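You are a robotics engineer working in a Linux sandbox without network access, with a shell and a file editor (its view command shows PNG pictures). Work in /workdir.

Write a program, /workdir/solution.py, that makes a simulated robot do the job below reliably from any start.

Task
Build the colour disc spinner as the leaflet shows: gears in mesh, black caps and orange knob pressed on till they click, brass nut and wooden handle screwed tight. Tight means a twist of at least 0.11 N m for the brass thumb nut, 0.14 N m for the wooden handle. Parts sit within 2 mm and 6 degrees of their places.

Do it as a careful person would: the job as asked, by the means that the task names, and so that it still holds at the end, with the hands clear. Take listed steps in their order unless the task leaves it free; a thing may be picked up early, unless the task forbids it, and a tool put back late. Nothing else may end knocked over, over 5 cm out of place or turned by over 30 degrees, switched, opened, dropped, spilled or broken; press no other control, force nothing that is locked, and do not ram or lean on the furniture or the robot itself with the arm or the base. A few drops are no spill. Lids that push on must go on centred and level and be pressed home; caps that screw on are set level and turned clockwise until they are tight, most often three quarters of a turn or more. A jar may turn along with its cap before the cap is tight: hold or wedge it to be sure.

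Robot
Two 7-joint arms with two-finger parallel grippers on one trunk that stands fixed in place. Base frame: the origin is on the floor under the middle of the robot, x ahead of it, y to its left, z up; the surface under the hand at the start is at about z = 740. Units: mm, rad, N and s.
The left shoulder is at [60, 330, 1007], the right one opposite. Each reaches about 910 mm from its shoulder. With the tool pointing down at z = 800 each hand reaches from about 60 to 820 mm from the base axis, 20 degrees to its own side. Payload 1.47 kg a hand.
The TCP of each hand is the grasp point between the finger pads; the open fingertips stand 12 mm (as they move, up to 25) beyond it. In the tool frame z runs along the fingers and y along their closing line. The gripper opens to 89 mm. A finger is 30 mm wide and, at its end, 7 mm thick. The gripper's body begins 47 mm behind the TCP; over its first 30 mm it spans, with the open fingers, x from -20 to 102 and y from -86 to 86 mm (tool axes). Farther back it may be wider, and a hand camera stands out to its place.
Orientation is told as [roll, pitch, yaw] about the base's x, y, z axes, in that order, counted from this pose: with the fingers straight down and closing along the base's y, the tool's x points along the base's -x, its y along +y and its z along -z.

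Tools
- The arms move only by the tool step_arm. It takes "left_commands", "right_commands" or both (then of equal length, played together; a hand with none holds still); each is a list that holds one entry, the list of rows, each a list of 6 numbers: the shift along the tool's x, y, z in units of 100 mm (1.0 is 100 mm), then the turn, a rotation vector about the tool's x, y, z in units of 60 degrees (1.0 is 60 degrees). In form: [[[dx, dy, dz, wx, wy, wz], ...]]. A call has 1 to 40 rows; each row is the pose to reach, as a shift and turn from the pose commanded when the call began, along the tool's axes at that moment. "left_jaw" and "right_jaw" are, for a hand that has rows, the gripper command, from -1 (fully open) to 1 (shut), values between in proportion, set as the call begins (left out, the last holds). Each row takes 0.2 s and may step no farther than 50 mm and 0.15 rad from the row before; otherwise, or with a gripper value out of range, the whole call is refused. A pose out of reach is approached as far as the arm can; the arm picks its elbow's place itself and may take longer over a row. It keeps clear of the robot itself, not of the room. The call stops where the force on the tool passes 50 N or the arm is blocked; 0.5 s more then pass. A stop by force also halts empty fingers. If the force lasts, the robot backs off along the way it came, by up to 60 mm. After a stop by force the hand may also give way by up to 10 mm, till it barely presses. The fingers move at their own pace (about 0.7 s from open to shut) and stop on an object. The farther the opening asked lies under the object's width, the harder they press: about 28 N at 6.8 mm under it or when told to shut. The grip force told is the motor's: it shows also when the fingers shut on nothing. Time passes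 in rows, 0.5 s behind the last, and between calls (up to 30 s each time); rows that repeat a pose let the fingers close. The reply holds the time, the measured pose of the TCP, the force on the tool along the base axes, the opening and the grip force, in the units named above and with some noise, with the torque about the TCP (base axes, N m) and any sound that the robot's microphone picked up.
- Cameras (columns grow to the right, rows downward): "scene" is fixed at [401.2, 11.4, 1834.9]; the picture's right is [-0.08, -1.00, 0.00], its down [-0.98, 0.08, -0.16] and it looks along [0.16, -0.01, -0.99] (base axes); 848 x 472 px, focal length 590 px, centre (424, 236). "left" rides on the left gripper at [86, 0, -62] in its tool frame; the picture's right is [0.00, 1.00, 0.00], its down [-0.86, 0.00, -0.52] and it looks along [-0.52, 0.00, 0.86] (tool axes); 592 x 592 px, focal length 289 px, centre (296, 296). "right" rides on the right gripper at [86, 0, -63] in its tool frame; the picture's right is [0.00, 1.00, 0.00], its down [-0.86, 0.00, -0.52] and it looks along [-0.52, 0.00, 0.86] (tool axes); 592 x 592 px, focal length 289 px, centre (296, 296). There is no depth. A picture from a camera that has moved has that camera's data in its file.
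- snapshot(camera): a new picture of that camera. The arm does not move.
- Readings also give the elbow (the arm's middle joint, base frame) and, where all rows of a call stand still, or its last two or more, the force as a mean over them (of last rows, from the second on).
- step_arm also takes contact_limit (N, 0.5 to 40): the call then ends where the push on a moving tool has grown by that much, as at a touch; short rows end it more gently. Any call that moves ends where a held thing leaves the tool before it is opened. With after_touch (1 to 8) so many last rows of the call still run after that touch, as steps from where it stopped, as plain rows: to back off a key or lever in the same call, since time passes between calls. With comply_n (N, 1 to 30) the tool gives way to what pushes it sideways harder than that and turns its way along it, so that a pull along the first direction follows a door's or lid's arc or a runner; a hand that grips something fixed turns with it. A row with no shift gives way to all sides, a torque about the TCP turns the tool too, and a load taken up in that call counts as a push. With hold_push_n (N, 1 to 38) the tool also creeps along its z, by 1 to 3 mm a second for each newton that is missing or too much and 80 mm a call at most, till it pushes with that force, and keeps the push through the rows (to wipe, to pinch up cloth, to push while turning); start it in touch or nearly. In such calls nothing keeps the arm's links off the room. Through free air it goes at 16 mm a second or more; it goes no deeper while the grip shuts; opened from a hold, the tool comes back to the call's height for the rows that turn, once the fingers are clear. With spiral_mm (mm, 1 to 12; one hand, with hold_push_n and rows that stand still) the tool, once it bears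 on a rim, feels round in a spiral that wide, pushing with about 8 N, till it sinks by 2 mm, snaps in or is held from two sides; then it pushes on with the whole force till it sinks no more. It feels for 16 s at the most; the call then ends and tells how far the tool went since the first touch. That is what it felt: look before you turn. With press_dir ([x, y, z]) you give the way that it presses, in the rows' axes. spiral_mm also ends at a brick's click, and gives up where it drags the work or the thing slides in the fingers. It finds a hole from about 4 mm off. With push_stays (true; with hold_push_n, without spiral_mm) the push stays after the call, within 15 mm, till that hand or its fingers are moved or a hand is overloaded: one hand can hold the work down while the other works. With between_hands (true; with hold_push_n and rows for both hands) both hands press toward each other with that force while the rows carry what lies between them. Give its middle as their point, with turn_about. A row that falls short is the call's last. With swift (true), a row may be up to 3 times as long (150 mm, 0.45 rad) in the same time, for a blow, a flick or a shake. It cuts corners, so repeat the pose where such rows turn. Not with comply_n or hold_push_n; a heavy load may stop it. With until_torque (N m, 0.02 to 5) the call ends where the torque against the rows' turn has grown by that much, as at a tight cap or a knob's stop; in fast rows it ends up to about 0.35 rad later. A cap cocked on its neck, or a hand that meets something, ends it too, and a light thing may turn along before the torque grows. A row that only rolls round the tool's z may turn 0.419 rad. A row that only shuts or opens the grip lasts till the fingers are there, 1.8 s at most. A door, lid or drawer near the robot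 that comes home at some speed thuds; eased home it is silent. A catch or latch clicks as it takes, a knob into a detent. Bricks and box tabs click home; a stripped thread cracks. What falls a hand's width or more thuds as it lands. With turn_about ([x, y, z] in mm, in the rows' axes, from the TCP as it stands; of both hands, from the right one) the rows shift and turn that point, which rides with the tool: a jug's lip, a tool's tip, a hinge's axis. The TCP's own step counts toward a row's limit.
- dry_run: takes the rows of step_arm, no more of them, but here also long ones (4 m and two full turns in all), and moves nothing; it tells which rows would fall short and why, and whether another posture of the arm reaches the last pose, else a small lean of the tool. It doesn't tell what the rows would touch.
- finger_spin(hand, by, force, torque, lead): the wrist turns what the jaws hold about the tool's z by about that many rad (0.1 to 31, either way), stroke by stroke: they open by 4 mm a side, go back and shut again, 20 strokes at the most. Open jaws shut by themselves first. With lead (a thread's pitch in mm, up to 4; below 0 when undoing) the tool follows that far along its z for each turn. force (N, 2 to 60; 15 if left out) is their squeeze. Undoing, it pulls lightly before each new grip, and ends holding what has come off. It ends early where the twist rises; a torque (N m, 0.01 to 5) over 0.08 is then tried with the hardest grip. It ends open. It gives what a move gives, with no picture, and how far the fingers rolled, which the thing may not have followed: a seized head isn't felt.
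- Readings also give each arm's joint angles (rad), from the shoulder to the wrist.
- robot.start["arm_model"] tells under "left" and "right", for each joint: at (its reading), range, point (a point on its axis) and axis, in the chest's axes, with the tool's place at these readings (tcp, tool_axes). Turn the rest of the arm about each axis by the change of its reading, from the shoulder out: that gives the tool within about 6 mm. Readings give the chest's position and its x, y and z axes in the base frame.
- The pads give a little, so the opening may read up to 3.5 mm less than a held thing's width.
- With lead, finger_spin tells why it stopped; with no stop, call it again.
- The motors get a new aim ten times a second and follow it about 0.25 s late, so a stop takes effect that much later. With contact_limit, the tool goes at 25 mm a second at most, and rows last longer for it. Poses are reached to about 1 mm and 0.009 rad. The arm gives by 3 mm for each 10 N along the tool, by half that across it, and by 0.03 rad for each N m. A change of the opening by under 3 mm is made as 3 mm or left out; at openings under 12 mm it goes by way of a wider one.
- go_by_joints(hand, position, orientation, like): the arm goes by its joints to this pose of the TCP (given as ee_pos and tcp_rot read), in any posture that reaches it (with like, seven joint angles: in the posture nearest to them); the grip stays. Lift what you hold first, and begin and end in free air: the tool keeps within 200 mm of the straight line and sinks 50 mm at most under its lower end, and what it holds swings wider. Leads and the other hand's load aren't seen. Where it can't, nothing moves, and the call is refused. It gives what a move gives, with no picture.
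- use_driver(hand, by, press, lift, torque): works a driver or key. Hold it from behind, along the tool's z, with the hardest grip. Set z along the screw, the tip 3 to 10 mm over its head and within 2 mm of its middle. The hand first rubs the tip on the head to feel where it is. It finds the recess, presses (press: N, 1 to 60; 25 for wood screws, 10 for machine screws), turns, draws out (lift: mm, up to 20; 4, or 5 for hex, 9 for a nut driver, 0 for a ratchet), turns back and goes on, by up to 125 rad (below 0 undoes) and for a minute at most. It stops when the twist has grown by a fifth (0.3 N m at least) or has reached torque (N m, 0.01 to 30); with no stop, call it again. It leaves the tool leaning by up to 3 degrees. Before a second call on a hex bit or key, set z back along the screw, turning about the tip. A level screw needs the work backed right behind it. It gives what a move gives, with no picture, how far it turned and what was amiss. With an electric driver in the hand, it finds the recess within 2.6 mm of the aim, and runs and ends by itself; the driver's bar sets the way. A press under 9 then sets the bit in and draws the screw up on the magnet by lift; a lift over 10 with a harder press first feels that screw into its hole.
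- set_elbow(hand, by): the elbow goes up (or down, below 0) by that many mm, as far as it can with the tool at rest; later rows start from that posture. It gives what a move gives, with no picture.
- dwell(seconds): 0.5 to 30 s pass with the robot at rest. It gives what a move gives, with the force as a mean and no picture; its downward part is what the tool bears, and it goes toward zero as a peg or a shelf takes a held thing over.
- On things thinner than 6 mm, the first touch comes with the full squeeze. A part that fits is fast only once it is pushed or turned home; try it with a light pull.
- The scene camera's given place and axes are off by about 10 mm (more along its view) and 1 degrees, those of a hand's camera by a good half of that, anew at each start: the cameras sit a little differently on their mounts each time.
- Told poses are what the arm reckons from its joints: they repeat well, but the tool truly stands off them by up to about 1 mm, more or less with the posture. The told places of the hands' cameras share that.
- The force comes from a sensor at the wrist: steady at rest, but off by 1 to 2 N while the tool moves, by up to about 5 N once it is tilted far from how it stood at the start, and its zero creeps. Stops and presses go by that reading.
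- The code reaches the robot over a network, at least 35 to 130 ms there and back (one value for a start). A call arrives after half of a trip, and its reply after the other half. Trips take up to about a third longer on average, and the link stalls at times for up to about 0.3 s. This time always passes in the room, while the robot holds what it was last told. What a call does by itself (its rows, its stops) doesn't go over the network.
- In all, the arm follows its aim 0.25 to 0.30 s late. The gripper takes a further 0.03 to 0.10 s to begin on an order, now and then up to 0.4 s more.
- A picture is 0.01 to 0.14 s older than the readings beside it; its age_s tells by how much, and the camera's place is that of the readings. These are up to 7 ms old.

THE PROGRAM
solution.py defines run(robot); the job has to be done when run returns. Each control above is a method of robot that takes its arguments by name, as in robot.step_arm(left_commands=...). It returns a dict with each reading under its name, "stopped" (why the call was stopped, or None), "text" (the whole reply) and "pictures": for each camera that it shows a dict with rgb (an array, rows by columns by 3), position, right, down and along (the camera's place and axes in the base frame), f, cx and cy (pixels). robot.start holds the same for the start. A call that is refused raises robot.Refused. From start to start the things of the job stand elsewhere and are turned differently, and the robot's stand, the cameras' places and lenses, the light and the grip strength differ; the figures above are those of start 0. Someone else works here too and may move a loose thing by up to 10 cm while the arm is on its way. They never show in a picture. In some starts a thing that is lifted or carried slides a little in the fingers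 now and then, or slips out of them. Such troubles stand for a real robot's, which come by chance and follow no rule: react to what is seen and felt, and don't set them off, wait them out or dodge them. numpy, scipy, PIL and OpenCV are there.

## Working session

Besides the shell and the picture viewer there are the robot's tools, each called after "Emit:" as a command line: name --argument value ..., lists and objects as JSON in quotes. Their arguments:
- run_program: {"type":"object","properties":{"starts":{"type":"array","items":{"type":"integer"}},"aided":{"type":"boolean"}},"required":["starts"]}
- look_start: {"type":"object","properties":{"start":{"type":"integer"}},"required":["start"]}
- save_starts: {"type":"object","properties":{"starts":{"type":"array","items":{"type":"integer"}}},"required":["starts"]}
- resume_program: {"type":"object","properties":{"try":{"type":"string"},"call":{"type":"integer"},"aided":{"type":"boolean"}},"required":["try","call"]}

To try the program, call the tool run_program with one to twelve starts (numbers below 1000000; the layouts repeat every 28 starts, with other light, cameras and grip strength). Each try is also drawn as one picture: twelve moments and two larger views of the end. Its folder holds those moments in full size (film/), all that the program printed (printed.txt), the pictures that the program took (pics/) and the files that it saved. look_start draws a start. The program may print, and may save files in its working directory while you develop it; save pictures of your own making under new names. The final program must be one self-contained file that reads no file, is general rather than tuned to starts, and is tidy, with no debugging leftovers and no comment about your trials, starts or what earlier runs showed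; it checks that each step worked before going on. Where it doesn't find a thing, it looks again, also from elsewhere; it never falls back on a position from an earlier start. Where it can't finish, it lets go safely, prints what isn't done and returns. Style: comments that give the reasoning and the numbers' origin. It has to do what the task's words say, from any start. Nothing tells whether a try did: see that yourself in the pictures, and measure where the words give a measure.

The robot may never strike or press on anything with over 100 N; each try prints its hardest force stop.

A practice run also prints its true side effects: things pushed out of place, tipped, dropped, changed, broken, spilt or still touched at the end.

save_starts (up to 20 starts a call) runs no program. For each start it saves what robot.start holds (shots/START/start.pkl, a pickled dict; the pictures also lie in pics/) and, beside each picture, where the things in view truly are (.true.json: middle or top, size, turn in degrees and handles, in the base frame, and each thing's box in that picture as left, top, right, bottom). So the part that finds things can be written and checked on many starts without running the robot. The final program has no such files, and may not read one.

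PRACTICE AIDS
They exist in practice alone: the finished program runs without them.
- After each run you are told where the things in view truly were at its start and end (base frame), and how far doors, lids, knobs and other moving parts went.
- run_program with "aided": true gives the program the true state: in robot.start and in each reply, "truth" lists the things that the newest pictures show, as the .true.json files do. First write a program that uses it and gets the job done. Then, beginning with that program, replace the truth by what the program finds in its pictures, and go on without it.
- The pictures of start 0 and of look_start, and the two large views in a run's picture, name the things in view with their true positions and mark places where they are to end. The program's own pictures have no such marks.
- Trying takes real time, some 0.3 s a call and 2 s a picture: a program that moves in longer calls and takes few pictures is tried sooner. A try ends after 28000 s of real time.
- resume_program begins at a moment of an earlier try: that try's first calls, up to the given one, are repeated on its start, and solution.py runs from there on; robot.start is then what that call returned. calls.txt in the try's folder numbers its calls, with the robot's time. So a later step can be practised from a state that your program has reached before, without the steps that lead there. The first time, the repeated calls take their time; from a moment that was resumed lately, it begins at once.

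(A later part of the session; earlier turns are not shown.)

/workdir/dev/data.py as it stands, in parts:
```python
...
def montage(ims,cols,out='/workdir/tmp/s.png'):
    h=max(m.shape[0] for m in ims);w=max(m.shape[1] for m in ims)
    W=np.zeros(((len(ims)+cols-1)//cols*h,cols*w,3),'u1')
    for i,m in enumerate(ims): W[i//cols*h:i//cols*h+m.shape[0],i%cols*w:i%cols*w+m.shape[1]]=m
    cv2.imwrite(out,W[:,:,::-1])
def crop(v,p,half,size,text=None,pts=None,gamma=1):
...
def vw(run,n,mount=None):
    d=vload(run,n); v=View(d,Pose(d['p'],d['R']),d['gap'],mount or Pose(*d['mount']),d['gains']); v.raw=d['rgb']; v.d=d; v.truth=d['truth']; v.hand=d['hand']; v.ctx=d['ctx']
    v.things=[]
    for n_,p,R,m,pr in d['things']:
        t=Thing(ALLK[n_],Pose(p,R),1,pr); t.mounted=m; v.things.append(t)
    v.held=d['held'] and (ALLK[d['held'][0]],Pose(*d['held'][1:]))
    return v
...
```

Emit:
run_program --starts '[30,1,3,9,11,12]' --aided true

```text
start 30: the program ran to its end; ended at 1315 s after 578 calls; force stops 0; side effects: sp pinion on the floor; picture: runs/024_start30/film.png
truly, at the start (base frame, mm): spinner base middle [670.0, -46.0, 793.0], turned 110.0 degrees; short white spacer middle [543.0, 325.0, 745.0], turned 55.0 degrees; short white spacer middle [573.0, 285.0, 761.0], turned 33.0 degrees; tall grey spacer middle [696.0, 185.0, 766.0], turned -117.0 degrees; yellow double gear middle [766.0, 184.0, 771.0], turned 3.0 degrees; green pinion middle [608.0, 155.0, 787.0], turned 45.0 degrees; red crank gear middle [686.0, 344.0, 767.0], turned -93.0 degrees; rainbow disc middle [720.0, -298.0, 763.0], turned -90.0 degrees; black axle cap middle [585.0, -230.0, 763.0], turned -172.0 degrees; black axle cap middle [684.0, -377.0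, 763.0], turned -176.0 degrees; orange crank knob middle [777.0, -468.0, 748.0], turned -103.0 degrees; brass thumb nut middle [715.0, -446.0, 763.0], turned -19.0 degrees; wooden handle middle [666.0, -446.0, 769.0], turned 59.0 degrees; gear parts board middle [680.0, 238.0, 748.0], turned -90.0 degrees; disc parts board middle [680.0, -338.0, 748.0], turned -90.0 degrees
truly, at the end (base frame, mm): spinner base middle [370.0, 0.0, 793.0], turned 89.0 degrees; short white spacer middle [371.0, 82.0, 767.0], turned 34.0 degrees; tall grey spacer middle [370.0, -35.0, 772.0], turned -45.0 degrees; yellow double gear middle [371.0, 28.0, 787.0], turned -50.0 degrees; red crank gear middle [686.0, 344.0, 767.0], turned -93.0 degrees; rainbow disc middle [720.0, -298.0, 763.0], turned -90.0 degrees; black axle cap middle [585.0, -230.0, 763.0], turned -172.0 degrees; black axle cap middle [684.0, -377.0, 763.0], turned -176.0 degrees; orange crank knob middle [777.0, -468.0, 748.0], turned -103.0 degrees; brass thumb nut middle [715.0, -446.0, 763.0], turned -19.0 degrees; wooden handle middle [369.0, -122.0, 800.0], turned 139.0 degrees; blue cloth middle [661.0, -558.0, 766.0], its own corners [[783.0, -555.0, 745.0], [676.0, -595.0, 745.0], [540.0, -585.0, 764.0], [673.0, -565.0, 792.0]], 20% lying open; disc parts board middle [680.0, -338.0, 748.0], turned -90.0 degrees; orange t-shirt middle [695.0, 505.0, 746.0], its own corners (two of the hem, then the upper outer ends) [[861.0, 629.0, 742.0], [528.0, 629.0, 742.0], [626.0, 526.0, 745.0], [763.0, 522.0, 745.0]], the middle of its top edge [695.0, 605.0, 746.0], 49% lying open; grey tray middle [685.0, -585.0, 752.0], turned -180.0 degrees; gear parts board middle [680.0, 238.0, 748.0], turned -90.0 degrees
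short white spacer on the middle axle: TEST DROP at [377.  26. 853.] -> [([401.0, 16.0, 767.0], 0), ([573.0, 285.0, 761.0], 0)]
short white spacer on the middle axle: it isn't at [ 229. -174.  750.]
short white spacer on the middle axle: it isn't at [241. 110. 750.]
yellow double gear on the middle axle: TEST DROP at [348.  47. 902.] -> [([327.0, 57.0, 777.0], 0)]
green pinion on the long axle: TEST DROP at [351.  80. 907.] -> [([306.0, 59.0, 15.0], 101)]
green pinion on the long axle: it isn't at [ 756. -300.  787.]
green pinion on the long axle: it isn't at [ 755. -298.  787.]
green pinion on the long axle: it isn't at [ 738. -286.  783.]
green pinion on the long axle: it isn't at [ 243. -223.  758.]
green pinion on the long axle: it isn't at [ 736. -309.  784.]
green pinion on the long axle: it is nowhere to be seen
Stopped: green pinion on the long axle could not be done. Not done: green pinion on the long axle, red crank gear on the first axle, black cap on the first axle, black cap on the middle axle, orange knob on the crank pin, rainbow disc on the long axle, brass nut on the long axle.

start 1: the program ran to its end; ended at 1818 s after 795 calls; force stops 0; side effects: none; picture: runs/024_start1/film.png
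truly, at the start (base frame, mm): spinner base middle [570.0, 54.0, 793.0], turned -152.0 degrees; short white spacer middle [589.0, 449.0, 761.0], turned 9.0 degrees; short white spacer middle [585.0, 409.0, 761.0], turned 36.0 degrees; tall grey spacer middle [538.0, 328.0, 766.0], turned 180.0 degrees; yellow double gear middle [712.0, 250.0, 771.0], turned 65.0 degrees; green pinion middle [558.0, 248.0, 787.0], turned 149.0 degrees; red crank gear middle [718.0, 409.0, 767.0], turned 30.0 degrees; rainbow disc middle [689.0, -172.0, 763.0], turned 88.0 degrees; black axle cap middle [712.0, -290.0, 763.0], turned -45.0 degrees; black axle cap middle [620.0, -307.0, 763.0], turned -79.0 degrees; orange crank knob middle [598.0, -342.0, 764.0], turned -32.0 degrees; brass thumb nut middle [687.0, -334.0, 763.0], turned 104.0 degrees; wooden handle middle [559.0, -262.0, 769.0], turned -154.0 degrees; disc parts board middle [620.0, -249.0, 748.0], turned -89.0 degrees; gear parts board middle [630.0, 338.0, 748.0], turned -90.0 degrees
truly, at the end (base frame, mm): spinner base middle [378.0, 3.0, 793.0], turned 86.0 degrees; short white spacer middle [384.0, 85.0, 767.0], turned 1.0 degrees; yellow double gear middle [380.0, 31.0, 787.0], turned 117.0 degrees; green pinion middle [383.0, 85.0, 803.0], turned 149.0 degrees; red crank gear middle [376.0, -32.0, 793.0], turned 1.0 degrees; rainbow disc middle [383.0, 86.0, 827.0], turned 149.0 degrees; black axle cap middle [380.0, 31.0, 810.0], turned 93.0 degrees; black axle cap middle [376.0, -32.0, 810.0], turned 28.0 degrees; orange crank knob middle [344.0, -33.0, 805.0], turned 171.0 degrees; brass thumb nut middle [383.0, 85.0, 843.0], turned 173.0 degrees; wooden handle middle [371.0, -119.0, 800.0],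 turned -59.0 degrees; disc parts board middle [620.0, -249.0, 748.0], turned -89.0 degrees; gear parts board middle [630.0, 338.0, 748.0], turned -90.0 degrees; blue cloth middle [611.0, -459.0, 766.0], its own corners [[733.0, -455.0, 745.0], [625.0, -495.0, 745.0], [490.0, -485.0, 764.0], [623.0, -465.0, 792.0]], 20% lying open; grey tray middle [635.0, -485.0, 752.0], turned 180.0 degrees
tall grey spacer on the first axle: TEST DROP at [374. -58. 854.] -> [([373.0, -58.0, 772.0], 0), ([635.0, -485.0, 752.0], 0)]
short white spacer on the long axle: it isn't at [589. 450. 761.]
yellow double gear on the middle axle: TEST DROP at [337.  60. 903.] -> [([319.0, 70.0, 777.0], 0)]
green pinion on the long axle: TEST DROP at [403. 101. 907.] -> [([403.0, 101.0, 793.0], 0)]
green pinion on the long axle: it doesn't look as expected from over the grasp
green pinion on the long axle: the base isn't where it was
red crank gear on the first axle: TEST DROP at [346. -37. 861.] -> [([289.0, -40.0, 765.0], 18)]
black cap on the first axle: TEST DROP at [420. -46. 853.] -> [([712.0, -290.0, 763.0], 0), ([419.0, -45.0, 797.0], 0)]
orange knob on the crank pin: TEST DROP at [378. -18. 862.] -> [([378.0, -7.0, 805.0], 0)]
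rainbow disc on the long axle: TEST DROP at [435.  -7. 889.] -> [([469.0, -5.0, 772.0], 28)]
brass nut on the long axle: TEST DROP at [399.  73. 887.] -> [([412.0, 63.0, 828.0], 5)]
The spinner is built.

start 3: the program ran to its end; ended at 1918 s after 842 calls; force stops 0; side effects: none; picture: runs/024_start3/film.png
truly, at the start (base frame, mm): spinner base middle [597.0, 92.0, 793.0], turned -24.0 degrees; short white spacer middle [576.0, 264.0, 761.0], turned 50.0 degrees; short white spacer middle [528.0, 418.0, 761.0], turned 64.0 degrees; tall grey spacer middle [615.0, 452.0, 766.0], turned -45.0 degrees; yellow double gear middle [665.0, 293.0, 771.0], turned -91.0 degrees; green pinion middle [515.0, 267.0, 787.0], turned -111.0 degrees; red crank gear middle [722.0, 433.0, 767.0], turned 143.0 degrees; rainbow disc middle [660.0, -188.0, 763.0], turned -83.0 degrees; black axle cap middle [511.0, -175.0, 763.0], turned 86.0 degrees; black axle cap middle [739.0, -266.0, 763.0], turned 111.0 degrees; orange crank knob middle [646.0, -342.0, 764.0], turned -125.0 degrees; brass thumb nut middle [582.0, -337.0, 763.0], turned -101.0 degrees; wooden handle middle [543.0, -83.0, 753.0], turned -87.0 degrees; disc parts board middle [626.0, -233.0, 748.0], turned -83.0 degrees; gear parts board middle [615.0, 354.0, 748.0], turned -91.0 degrees
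truly, at the end (base frame, mm): spinner base middle [366.0, -2.0, 793.0], turned 89.0 degrees; short white spacer middle [367.0, 81.0, 767.0], turned -17.0 degrees; yellow double gear middle [367.0, 27.0, 787.0], turned -156.0 degrees; green pinion middle [367.0, 81.0, 803.0], turned -137.0 degrees; red crank gear middle [366.0, -37.0, 793.0], turned -6.0 degrees; rainbow disc middle [366.0, 81.0, 827.0], turned -47.0 degrees; black axle cap middle [366.0, 27.0, 810.0], turned 141.0 degrees; black axle cap middle [366.0, -37.0, 810.0], turned -84.0 degrees; orange crank knob middle [334.0, -33.0, 805.0], turned -154.0 degrees; brass thumb nut middle [367.0, 81.0, 843.0], turned -165.0 degrees; wooden handle middle [365.0, -124.0, 800.0], turned 121.0 degrees; disc parts board middle [626.0, -233.0, 748.0], turned -83.0 degrees; gear parts board middle [615.0, 354.0, 748.0], turned -91.0 degrees; blue cloth middle [611.0, -458.0, 766.0], its own corners [[733.0, -455.0, 745.0], [625.0, -495.0, 745.0], [490.0, -485.0, 764.0], [623.0, -465.0, 792.0]], 20% lying open; grey tray middle [635.0, -485.0, 752.0], turned -180.0 degrees
tall grey spacer on the first axle: it slipped out of the fingers
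tall grey spacer on the first axle: TEST DROP at [369.  -2. 854.] -> [([372.0, -1.0, 772.0], 0), ([635.0, -485.0, 752.0], 0)]
green pinion on the long axle: TEST DROP at [352.  83. 907.] -> [([291.0, 74.0, 764.0], 128)]
red crank gear on the first axle: TEST DROP at [354. -32. 860.] -> [([281.0, -32.0, 765.0], 18)]
red crank gear on the first axle: it slipped out of the fingers
black cap on the first axle: TEST DROP at [400. -19. 853.] -> [([400.0, -19.0, 797.0], 0), ([739.0, -266.0, 763.0], 0)]
orange knob on the crank pin: TEST DROP at [390.  -7. 857.] -> [([390.0, -9.0, 805.0], 0)]
rainbow disc on the long axle: TEST DROP at [369.  68. 889.] -> [([462.0, 48.0, 761.0], 15)]
brass nut on the long axle: TEST DROP at [400.  85. 887.] -> [([412.0, 84.0, 826.0], 9)]
brass nut on the long axle: the fingers shut to 0 mm instead of 26 mm
brass nut on the long axle: it has slid by 8 mm in the fingers
The spinner is built.

start 9: the program ran to its end; ended at 1464 s after 643 calls; force stops 0; side effects: none; picture: runs/024_start9/film.png
truly, at the start (base frame, mm): spinner base middle [578.0, -139.0, 793.0], turned -179.0 degrees; short white spacer middle [609.0, 349.0, 761.0], turned -177.0 degrees; short white spacer middle [614.0, 252.0, 761.0], turned -52.0 degrees; tall grey spacer middle [670.0, 190.0, 766.0], turned 168.0 degrees; yellow double gear middle [774.0, 177.0, 771.0], turned 89.0 degrees; green pinion middle [695.0, 127.0, 787.0], turned 106.0 degrees; red crank gear middle [733.0, 312.0, 767.0], turned 171.0 degrees; rainbow disc middle [734.0, -300.0, 763.0], turned -36.0 degrees; black axle cap middle [661.0, -406.0, 763.0], turned -43.0 degrees; black axle cap middle [621.0, -341.0, 763.0], turned 133.0 degrees; orange crank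 knob middle [529.0, -466.0, 748.0], turned -179.0 degrees; brass thumb nut middle [658.0, -467.0, 753.0], turned -178.0 degrees; wooden handle middle [596.0, -262.0, 769.0], turned -2.0 degrees; gear parts board middle [680.0, 238.0, 748.0], turned -90.0 degrees; disc parts board middle [680.0, -338.0, 748.0], turned -90.0 degrees
truly, at the end (base frame, mm): spinner base middle [370.0, 0.0, 793.0], turned 89.0 degrees; short white spacer middle [372.0, 82.0, 767.0], turned -73.0 degrees; yellow double gear middle [371.0, 28.0, 787.0], turned -77.0 degrees; green pinion middle [372.0, 82.0, 803.0], turned 35.0 degrees; red crank gear middle [370.0, -35.0, 793.0], turned -180.0 degrees; rainbow disc middle [372.0, 82.0, 827.0], turned 35.0 degrees; black axle cap middle [370.0, -35.0, 810.0], turned 44.0 degrees; black axle cap middle [371.0, 28.0, 810.0], turned 176.0 degrees; orange crank knob middle [402.0, -35.0, 805.0], turned -19.0 degrees; brass thumb nut middle [372.0, 82.0, 843.0], turned 149.0 degrees; wooden handle middle [369.0, -122.0, 800.0], turned -171.0 degrees; gear parts board middle [680.0, 238.0, 748.0], turned -90.0 degrees; disc parts board middle [680.0, -338.0, 748.0], turned -90.0 degrees; blue cloth middle [661.0, -559.0, 766.0], its own corners [[783.0, -555.0, 745.0], [676.0, -595.0, 745.0], [540.0, -586.0, 764.0], [673.0, -565.0, 792.0]], 20% lying open; orange t-shirt middle [695.0, 505.0, 746.0], its own corners (two of the hem, then the upper outer ends) [[861.0, 629.0, 742.0], [528.0, 629.0, 742.0], [626.0, 526.0, 745.0], [763.0, 522.0, 745.0]], the middle of its top edge [695.0, 605.0, 746.0], 49% lying open
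tall grey spacer on the first axle: TEST DROP at [411. -67. 854.] -> [([410.0, -66.0, 772.0], 0), ([685.0, -585.0, 752.0], 0)]
red crank gear on the first axle: TEST DROP at [336. -20. 861.] -> [([260.0, -34.0, 751.0], 0)]
black cap on the first axle: TEST DROP at [352. -53. 853.] -> [([661.0, -406.0, 763.0], 0), ([353.0, -52.0, 797.0], 0)]
rainbow disc on the long axle: TEST DROP at [361.  59. 889.] -> [([251.0, 56.0, 747.0], 0)]
brass nut on the long axle: TEST DROP at [358. 109. 887.] -> [([358.0, 113.0, 828.0], 6)]
The spinner is built.

start 11: the program ran to its end; ended at 1517 s after 676 calls; force stops 0; side effects: none; picture: runs/024_start11/film.png
truly, at the start (base frame, mm): spinner base middle [650.0, 42.0, 793.0], turned -168.0 degrees; short white spacer middle [651.0, 313.0, 761.0], turned -87.0 degrees; short white spacer middle [549.0, 190.0, 745.0], turned 10.0 degrees; tall grey spacer middle [707.0, 358.0, 766.0], turned 160.0 degrees; yellow double gear middle [713.0, 216.0, 771.0], turned 17.0 degrees; green pinion middle [531.0, 402.0, 756.0], turned -98.0 degrees; red crank gear middle [786.0, 333.0, 767.0], turned 160.0 degrees; rainbow disc middle [615.0, -166.0, 762.0], turned -59.0 degrees; black axle cap middle [723.0, -417.0, 747.0], turned 83.0 degrees; black axle cap middle [836.0, -243.0, 749.0], turned -172.0 degrees; orange crank knob middle [728.0, -340.0, 764.0], turned -18.0 degrees; brass thumb nut middle [619.0, -314.0, 763.0], turned 116.0 degrees; wooden handle middle [493.0, -378.0, 753.0], turned 48.0 degrees; disc parts board middle [678.0, -277.0, 748.0], turned -83.0 degrees
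truly, at the end (base frame, mm): spinner base middle [368.0, -4.0, 793.0], turned 90.0 degrees; yellow double gear middle [367.0, 25.0, 787.0], turned 39.0 degrees; green pinion middle [368.0, 79.0, 803.0], turned 8.0 degrees; red crank gear middle [368.0, -39.0, 793.0], turned -175.0 degrees; rainbow disc middle [354.0, 22.0, 822.0], turned -54.0 degrees; black axle cap middle [368.0, -39.0, 810.0], turned -25.0 degrees; black axle cap middle [368.0, 25.0, 810.0], turned -42.0 degrees; orange crank knob middle [400.0, -36.0, 805.0], turned 148.0 degrees; brass thumb nut middle [619.0, -314.0, 763.0], turned 116.0 degrees; wooden handle middle [369.0, -126.0, 800.0], turned 109.0 degrees; blue cloth middle [661.0, -509.0, 766.0], its own corners [[783.0, -505.0, 745.0], [675.0, -545.0, 745.0], [540.0, -535.0, 764.0], [673.0, -515.0, 792.0]], 20% lying open; grey tray middle [685.0, -535.0, 752.0], turned 180.0 degrees; orange t-shirt middle [695.0, 555.0, 746.0], its own corners (two of the hem, then the upper outer ends) [[861.0, 679.0, 742.0], [529.0, 679.0, 742.0], [626.0, 576.0, 745.0], [764.0, 571.0, 745.0]], the middle of its top edge [695.0, 655.0, 746.0], 49% lying open; disc parts board middle [678.0, -277.0, 748.0], turned -83.0 degrees; gear parts board middle [694.0, 282.0, 748.0], turned -97.0 degrees
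green pinion on the long axle: TEST DROP at [353. 120. 907.] -> [([349.0, 105.0, 793.0], 0)]
red crank gear on the first axle: TEST DROP at [326. -44. 861.] -> [([256.0, -45.0, 751.0], 0)]
rainbow disc on the long axle: TEST DROP at [364.  22. 890.] -> [([354.0, 22.0, 822.0], 30)]
rainbow disc on the long axle: it isn't at [393.  93. 784.]
rainbow disc on the long axle: it isn't at [382. 103. 789.]
rainbow disc on the long axle: it isn't at [338.  94. 788.]
rainbow disc on the long axle: it isn't at [388. -98. 769.]
rainbow disc on the long axle: it isn't at [ 403. -107.  790.]
rainbow disc on the long axle: it doesn't look as expected from over the grasp
Stopped: rainbow disc on the long axle could not be done. Not done: rainbow disc on the long axle, brass nut on the long axle.

start 12: the program ran to its end; ended at 1115 s after 512 calls; force stops 0; side effects: none; picture: runs/024_start12/film.png
truly, at the start (base frame, mm): spinner base middle [593.0, -2.0, 793.0], turned 158.0 degrees; short white spacer middle [571.0, 159.0, 750.0], turned 2.0 degrees; short white spacer middle [611.0, 364.0, 761.0], turned -172.0 degrees; tall grey spacer middle [525.0, 264.0, 766.0], turned 20.0 degrees; yellow double gear middle [680.0, 228.0, 771.0], turned -90.0 degrees; green pinion middle [542.0, 399.0, 787.0], turned -122.0 degrees; red crank gear middle [734.0, 368.0, 767.0], turned 13.0 degrees; rainbow disc middle [697.0, -266.0, 763.0], turned -173.0 degrees; black axle cap middle [638.0, -117.0, 749.0], turned -179.0 degrees; black axle cap middle [600.0, -251.0, 763.0], turned -116.0 degrees; orange crank knob middle [716.0, -181.0, 764.0], turned -171.0 degrees; brass thumb nut middle [621.0, -376.0, 763.0], turned -50.0 degrees; wooden handle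 middle [698.0, -396.0, 769.0], turned 127.0 degrees; gear parts board middle [630.0, 288.0, 748.0], turned -90.0 degrees; disc parts board middle [630.0, -288.0, 748.0], turned -90.0 degrees; orange t-shirt middle [645.0, 555.0, 746.0], its own corners (two of the hem, then the upper outer ends) [[811.0, 679.0, 742.0], [478.0, 679.0, 742.0], [576.0, 576.0, 745.0], [713.0, 572.0, 745.0]], the middle of its top edge [645.0, 655.0, 746.0], 49% lying open
truly, at the end (base frame, mm): spinner base middle [368.0, -2.0, 793.0], turned 90.0 degrees; short white spacer middle [368.0, 27.0, 767.0], turned -160.0 degrees; short white spacer middle [369.0, 81.0, 767.0], turned 87.0 degrees; tall grey spacer middle [368.0, -36.0, 772.0], turned -24.0 degrees; yellow double gear middle [457.0, 56.0, 755.0], turned -49.0 degrees; green pinion middle [542.0, 399.0, 787.0], turned -122.0 degrees; red crank gear middle [734.0, 368.0, 767.0], turned 13.0 degrees; rainbow disc middle [697.0, -266.0, 763.0], turned -173.0 degrees; black axle cap middle [638.0, -117.0, 749.0], turned -179.0 degrees; black axle cap middle [600.0, -251.0, 763.0], turned -116.0 degrees; orange crank knob middle [716.0, -181.0, 764.0], turned -171.0 degrees; brass thumb nut middle [621.0, -376.0, 763.0], turned -50.0 degrees; wooden handle middle [367.0, -124.0, 800.0], turned -126.0 degrees; blue cloth middle [611.0, -508.0, 766.0], its own corners [[733.0, -505.0, 745.0], [626.0, -545.0, 745.0], [490.0, -535.0, 764.0], [623.0, -515.0, 792.0]], 20% lying open; grey tray middle [635.0, -535.0, 752.0], turned -180.0 degrees; orange t-shirt middle [645.0, 555.0, 746.0], its own corners (two of the hem, then the upper outer ends) [[811.0, 679.0, 742.0], [478.0, 679.0, 742.0], [576.0, 576.0, 745.0], [713.0, 572.0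, 745.0]], the middle of its top edge [645.0, 655.0, 746.0], 49% lying open
wooden handle on the stud: the right hand was stopped on its way: stopped in row 12 (right hand): the held thing left the tool; the commanded pose is now the measured one
tall grey spacer on the first axle: it isn't at [523. 264. 766.]
short white spacer on the middle axle: TEST DROP at [404.  54. 853.] -> [([402.0, 52.0, 767.0], 0), ([611.0, 364.0, 761.0], 0)]
short white spacer on the long axle: the left hand was stopped on its way: stopped in row 6 (left hand): the held thing left the tool; the commanded pose is now the measured one
yellow double gear on the middle axle: TEST DROP at [371.  28. 903.] -> [([457.0, 56.0, 755.0], 180)]
yellow double gear on the middle axle: the fingers shut to 0 mm instead of 20 mm
yellow double gear on the middle axle: the fingers can't get at it
yellow double gear on the middle axle: the fingers shut to 0 mm instead of 20 mm
yellow double gear on the middle axle: the fingers can't get at it
yellow double gear on the middle axle: the fingers can't get at it
yellow double gear on the middle axle: it isn't at [ 241. -215.  829.]
Stopped: yellow double gear on the middle axle could not be done. Not done: yellow double gear on the middle axle, green pinion on the long axle, red crank gear on the first axle, black cap on the first axle, black cap on the middle axle, orange knob on the crank pin, rainbow disc on the long axle, brass nut on the long axle.
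```

```bash
cd /workdir; W=200 dev/lg 024_start11 | awk '/=========== rainbow/{f=1} f' | grep -v "^        " | head -50; W=200 dev/lg 024_start12 | awk '/=========== yellow/{f=1} f' | grep -v "^        "| head -40; grep -n "view .* \(survey\|inspect\)" runs/024_start11/log.txt | tail -90 | awk '{printf "%s:%s ", $(NF-1), substr($NF,1,1)}'; echo; grep -n "view .* \(survey\|inspect\)" runs/024_start12/log.txt | tail -90 | awk '{printf "%s:%s ", $(NF-1), substr($NF,1,1)}'
```

```text
[ 987.2 #453] attempt =========== rainbow disc on the long axle
[ 987.2 #453] inspect rainbow disc [ 613.89 -165.38  760.36] tilt 16 az 96 yaw 29.7 s=0.63 propped
[ 995.9 #457]   -> inspect rainbow disc [ 614.36 -165.8   762.3 ] tilt 16 az 97 yaw 30.3 s=0.60 propped| true d=[-0.64  0.2   0.3 ] tilt 16 yaw -59.0 foot 735.0 cpu 2.2
[ 995.9 #457] take right [ 613.57 -159.46  784.03] off-vertical 16 grip [ 0.    0.   29.66] slant [ 0.  0. -1.] lean None cost 2.9 gap 46
[1012.1 #467] survey 
[1051.7 #497]   -> survey 
[1051.7 #497] inspect rainbow disc [393.45  93.47 783.57] tilt 16 az 10 yaw 23.5 s=0.27 propped
[1094.8 #503]   !! inspect it isn't at [393.  93. 784.]
[1094.8 #503] survey 
[1132.6 #530]   -> survey 
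[1132.6 #530] inspect rainbow disc [381.91 102.89 788.72] tilt 18 az 10 yaw 25.0 s=0.28 propped
[1174.9 #536]   !! inspect it isn't at [382. 103. 789.]
[1174.9 #536] survey 
[1215.7 #564]   -> survey 
[1215.7 #564] inspect rainbow disc [338.11  93.68 788.14] tilt 17 az 126 yaw 22.9 s=0.22 propped
[1258.2 #570]   !! inspect it isn't at [338.  94. 788.]
[1258.2 #570] survey 
[1298.5 #598]   -> survey 
[1298.5 #598] inspect rainbow disc [388.08 -98.29 768.62] tilt 0 az -74 yaw -2.5 s=0.24
[1335.7 #602]   !! inspect it isn't at [388. -98. 769.]
[1343.4 #603] survey 
[1380.5 #632]   -> survey 
[1380.5 #632] inspect rainbow disc [ 402.73 -107.18  790.11] tilt 17 az 151 yaw 43.3 s=0.24 propped
[1417.7 #636]   !! inspect it isn't at [ 403. -107.  790.]
[1417.7 #636] survey 
[1459.3 #665]   -> survey 
[1459.3 #665] inspect rainbow disc [374.57  98.53 773.55] tilt 8 az 1 yaw -1.7 s=0.24 propped
[1501.3 #671]   -> inspect rainbow disc [380.14 100.1  780.71] tilt 6 az 48 yaw 70.0 s=0.32 propped| true d=[ 26.14  78.1  -41.29] tilt 30 yaw -54.0 foot 788.0 cpu 6.0
[1501.3 #671] take left [381.69 101.85 803.25] off-vertical 6 grip [ 0.    0.   29.66] slant [ 0.  0. -1.] lean None cost 2.9 gap 46
[1510.2 #673]   !! take it doesn't look as expected from over the grasp
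[1511.7 #674]   !! attempt rainbow disc on the long axle could not be done
[1517.2 #676] end
[ 705.1 #337] attempt =========== yellow double gear on the middle axle
[ 705.1 #337] inspect yellow double gear [678.32 228.35 770.25] tilt 0 az 7 yaw -0.0 s=0.87
[ 714.6 #341]   -> inspect yellow double gear [679.55 228.11 771.28] tilt 0 az 128 yaw 0.1 s=0.82| true d=[-0.45  0.11  0.28] tilt 0 yaw -90.0 foot 756.0 cpu 0.7
[ 714.6 #341] take left [679.52 228.16 803.1 ] off-vertical 0 grip [ 0.    0.   46.82] slant [ 0.  0. -1.] lean None cost 2.8 gap 34
[ 731.9 #351] survey 
[ 763.5 #379]   -> survey 
[ 763.5 #379] inspect yellow double gear [461.65  60.47 773.98] tilt 21 az 37 yaw 17.2 s=0.40 propped
[ 805.8 #385]   -> inspect yellow double gear [457.07  55.93 777.26] tilt 0 az 47 yaw 11.1 s=0.63 propped| true d=[ 0.07 -0.07 22.26] tilt 180 yaw -49.0 foot 740.0 cpu 5.3
[ 805.8 #385] take left [457.09  55.96 809.07] off-vertical 0 grip [ 0.    0.   46.82] slant [ 0.  0. -1.] lean None cost 2.8 gap 34
[ 821.3 #391]   !! take the fingers shut to 0 mm instead of 20 mm
[ 822.9 #392] inspect yellow double gear [457.07  55.93 777.26] tilt 0 az 47 yaw 11.1 s=0.63 propped
[ 837.6 #398]   -> inspect yellow double gear [457.24  55.71 763.69] tilt 180 az 120 yaw -93.9 s=0.73 propped| true d=[ 0.24 -0.29  8.69] tilt 180 yaw -49.0 foot 740.0 cpu 5.1
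[ 837.6 #398] make_room yellow double gear [457.24  55.71 763.69] tilt 180 az 120 yaw -93.9 s=0.73 propped
[ 837.6 #398]   !! make_room the fingers can't get at it
[ 848.6 #399] survey 
[ 880.7 #427]   -> survey 
[ 880.7 #427] inspect yellow double gear [456.17  55.95 762.53] tilt 180 az -176 yaw 11.1 s=0.51 propped
[ 922.3 #433]   -> inspect yellow double gear [457.18  55.71 777.4 ] tilt 0 az 26 yaw 11.1 s=0.61 propped| true d=[ 0.18 -0.29 22.4 ] tilt 180 yaw -49.0 foot 740.0 cpu 5.1
[ 922.3 #433] take left [457.23  55.73 809.22] off-vertical 0 grip [ 0.    0.   46.82] slant [ 0.  0. -1.] lean None cost 2.8 gap 34
[ 939.3 #439]   !! take the fingers shut to 0 mm instead of 20 mm
[ 940.9 #440] inspect yellow double gear [457.18  55.71 777.4 ] tilt 0 az 26 yaw 11.1 s=0.61 propped
[ 947.1 #444]   -> inspect yellow double gear [457.32  55.75 763.95] tilt 180 az 24 yaw 160.9 s=0.72 propped| true d=[ 0.32 -0.25  8.95] tilt 180 yaw -49.0 foot 740.0 cpu 5.2
[ 947.1 #444] make_room yellow double gear [457.32  55.75 763.95] tilt 180 az 24 yaw 160.9 s=0.72 propped
[ 947.1 #444]   !! make_room the fingers can't get at it
[ 958.4 #445] survey 
[ 988.4 #472]   -> survey 
[ 988.4 #472] inspect yellow double gear [456.22  56.02 762.44] tilt 179 az 165 yaw 86.0 s=0.39 propped
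[1029.9 #478]   -> inspect yellow double gear [457.13  55.81 763.29] tilt 180 az -41 yaw 10.8 s=0.68 propped| true d=[ 0.13 -0.19  8.29] tilt 180 yaw -49.0 foot 740.0 cpu 5.2
[1029.9 #478] make_room yellow double gear [457.13  55.81 763.29] tilt 180 az -41 yaw 10.8 s=0.68 propped
[1029.9 #478]   !! make_room the fingers can't get at it
[1041.1 #479] survey 
[1071.1 #506]   -> survey 
[1071.1 #506] inspect yellow double gear [ 241.   -215.26  829.14] tilt 45 az 180 yaw 27.3 s=0.39 propped
[1108.0 #510]   !! inspect it isn't at [ 241. -215.  829.]
[1108.0 #510]   !! attempt yellow double gear on the middle axle could not be done
[1114.9 #512] end
125:s 126:s 127:s 128:s 129:s 130:s 131:s 132:s 133:s 134:s 135:s 136:s 137:s 138:i 139:i 140:s 141:s 142:s 143:s 144:s 145:s 146:s 147:s 148:s 149:s 150:s 151:s 152:s 153:i 154:i 155:s 156:s 157:s 158:s 159:s 160:s 161:s 162:s 163:s 164:s 165:s 166:s 167:s 168:i 169:i 170:s 171:s 172:s 173:s 174:s 175:s 176:s 177:s 178:s 179:s 180:s 181:s 182:s 183:i 184:i 185:s 186:s 187:s 188:s 189:s 190:s 191:s 192:s 193:s 194:s 195:s 196:s 197:s 198:i 199:i 200:s 201:s 202:s 203:s 204:s 205:s 206:s 207:s 208:s 209:s 210:s 211:s 212:s 213:i 214:i 
78:s 79:s 80:s 81:s 82:s 83:i 84:i 88:i 89:i 91:s 92:s 93:s 94:s 95:s 96:s 97:s 98:s 99:s 100:s 101:s 102:s 103:s 104:i 105:i 109:i 110:i 113:s 114:s 115:s 116:s 117:s 118:s 119:s 120:s 121:s 122:s 123:s 124:s 125:s 126:i 127:i 129:i 130:i 131:s 132:s 133:s 134:s 135:s 136:s 137:s 138:s 139:s 140:s 141:s 142:s 143:s 144:i 145:i 147:i 148:i 149:s 150:s 151:s 152:s 153:s 154:s 155:s 156:s 157:s 158:s 159:s 160:s 161:s 162:i 163:i 164:s 165:s 166:s 167:s 168:s 169:s 170:s 171:s 172:s 173:s 174:s 175:s 176:s 177:i 178:i 
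```

```bash
cd /workdir; cat > tmp/a.py <<'E'
from data import *
ims=[]
for n in (125,129,130,131,136,137):
    v=vw('024_start11',n); ims.append(crop(v,(354,22,822),130,330,str(n)))
for n in (104,105,109):
    v=vw('024_start12',n); ims.append(crop(v,(457,56,760),130,330,str(n)))
montage(ims,3)
E
dev/py tmp/a.py
```

```text
(no output)
```

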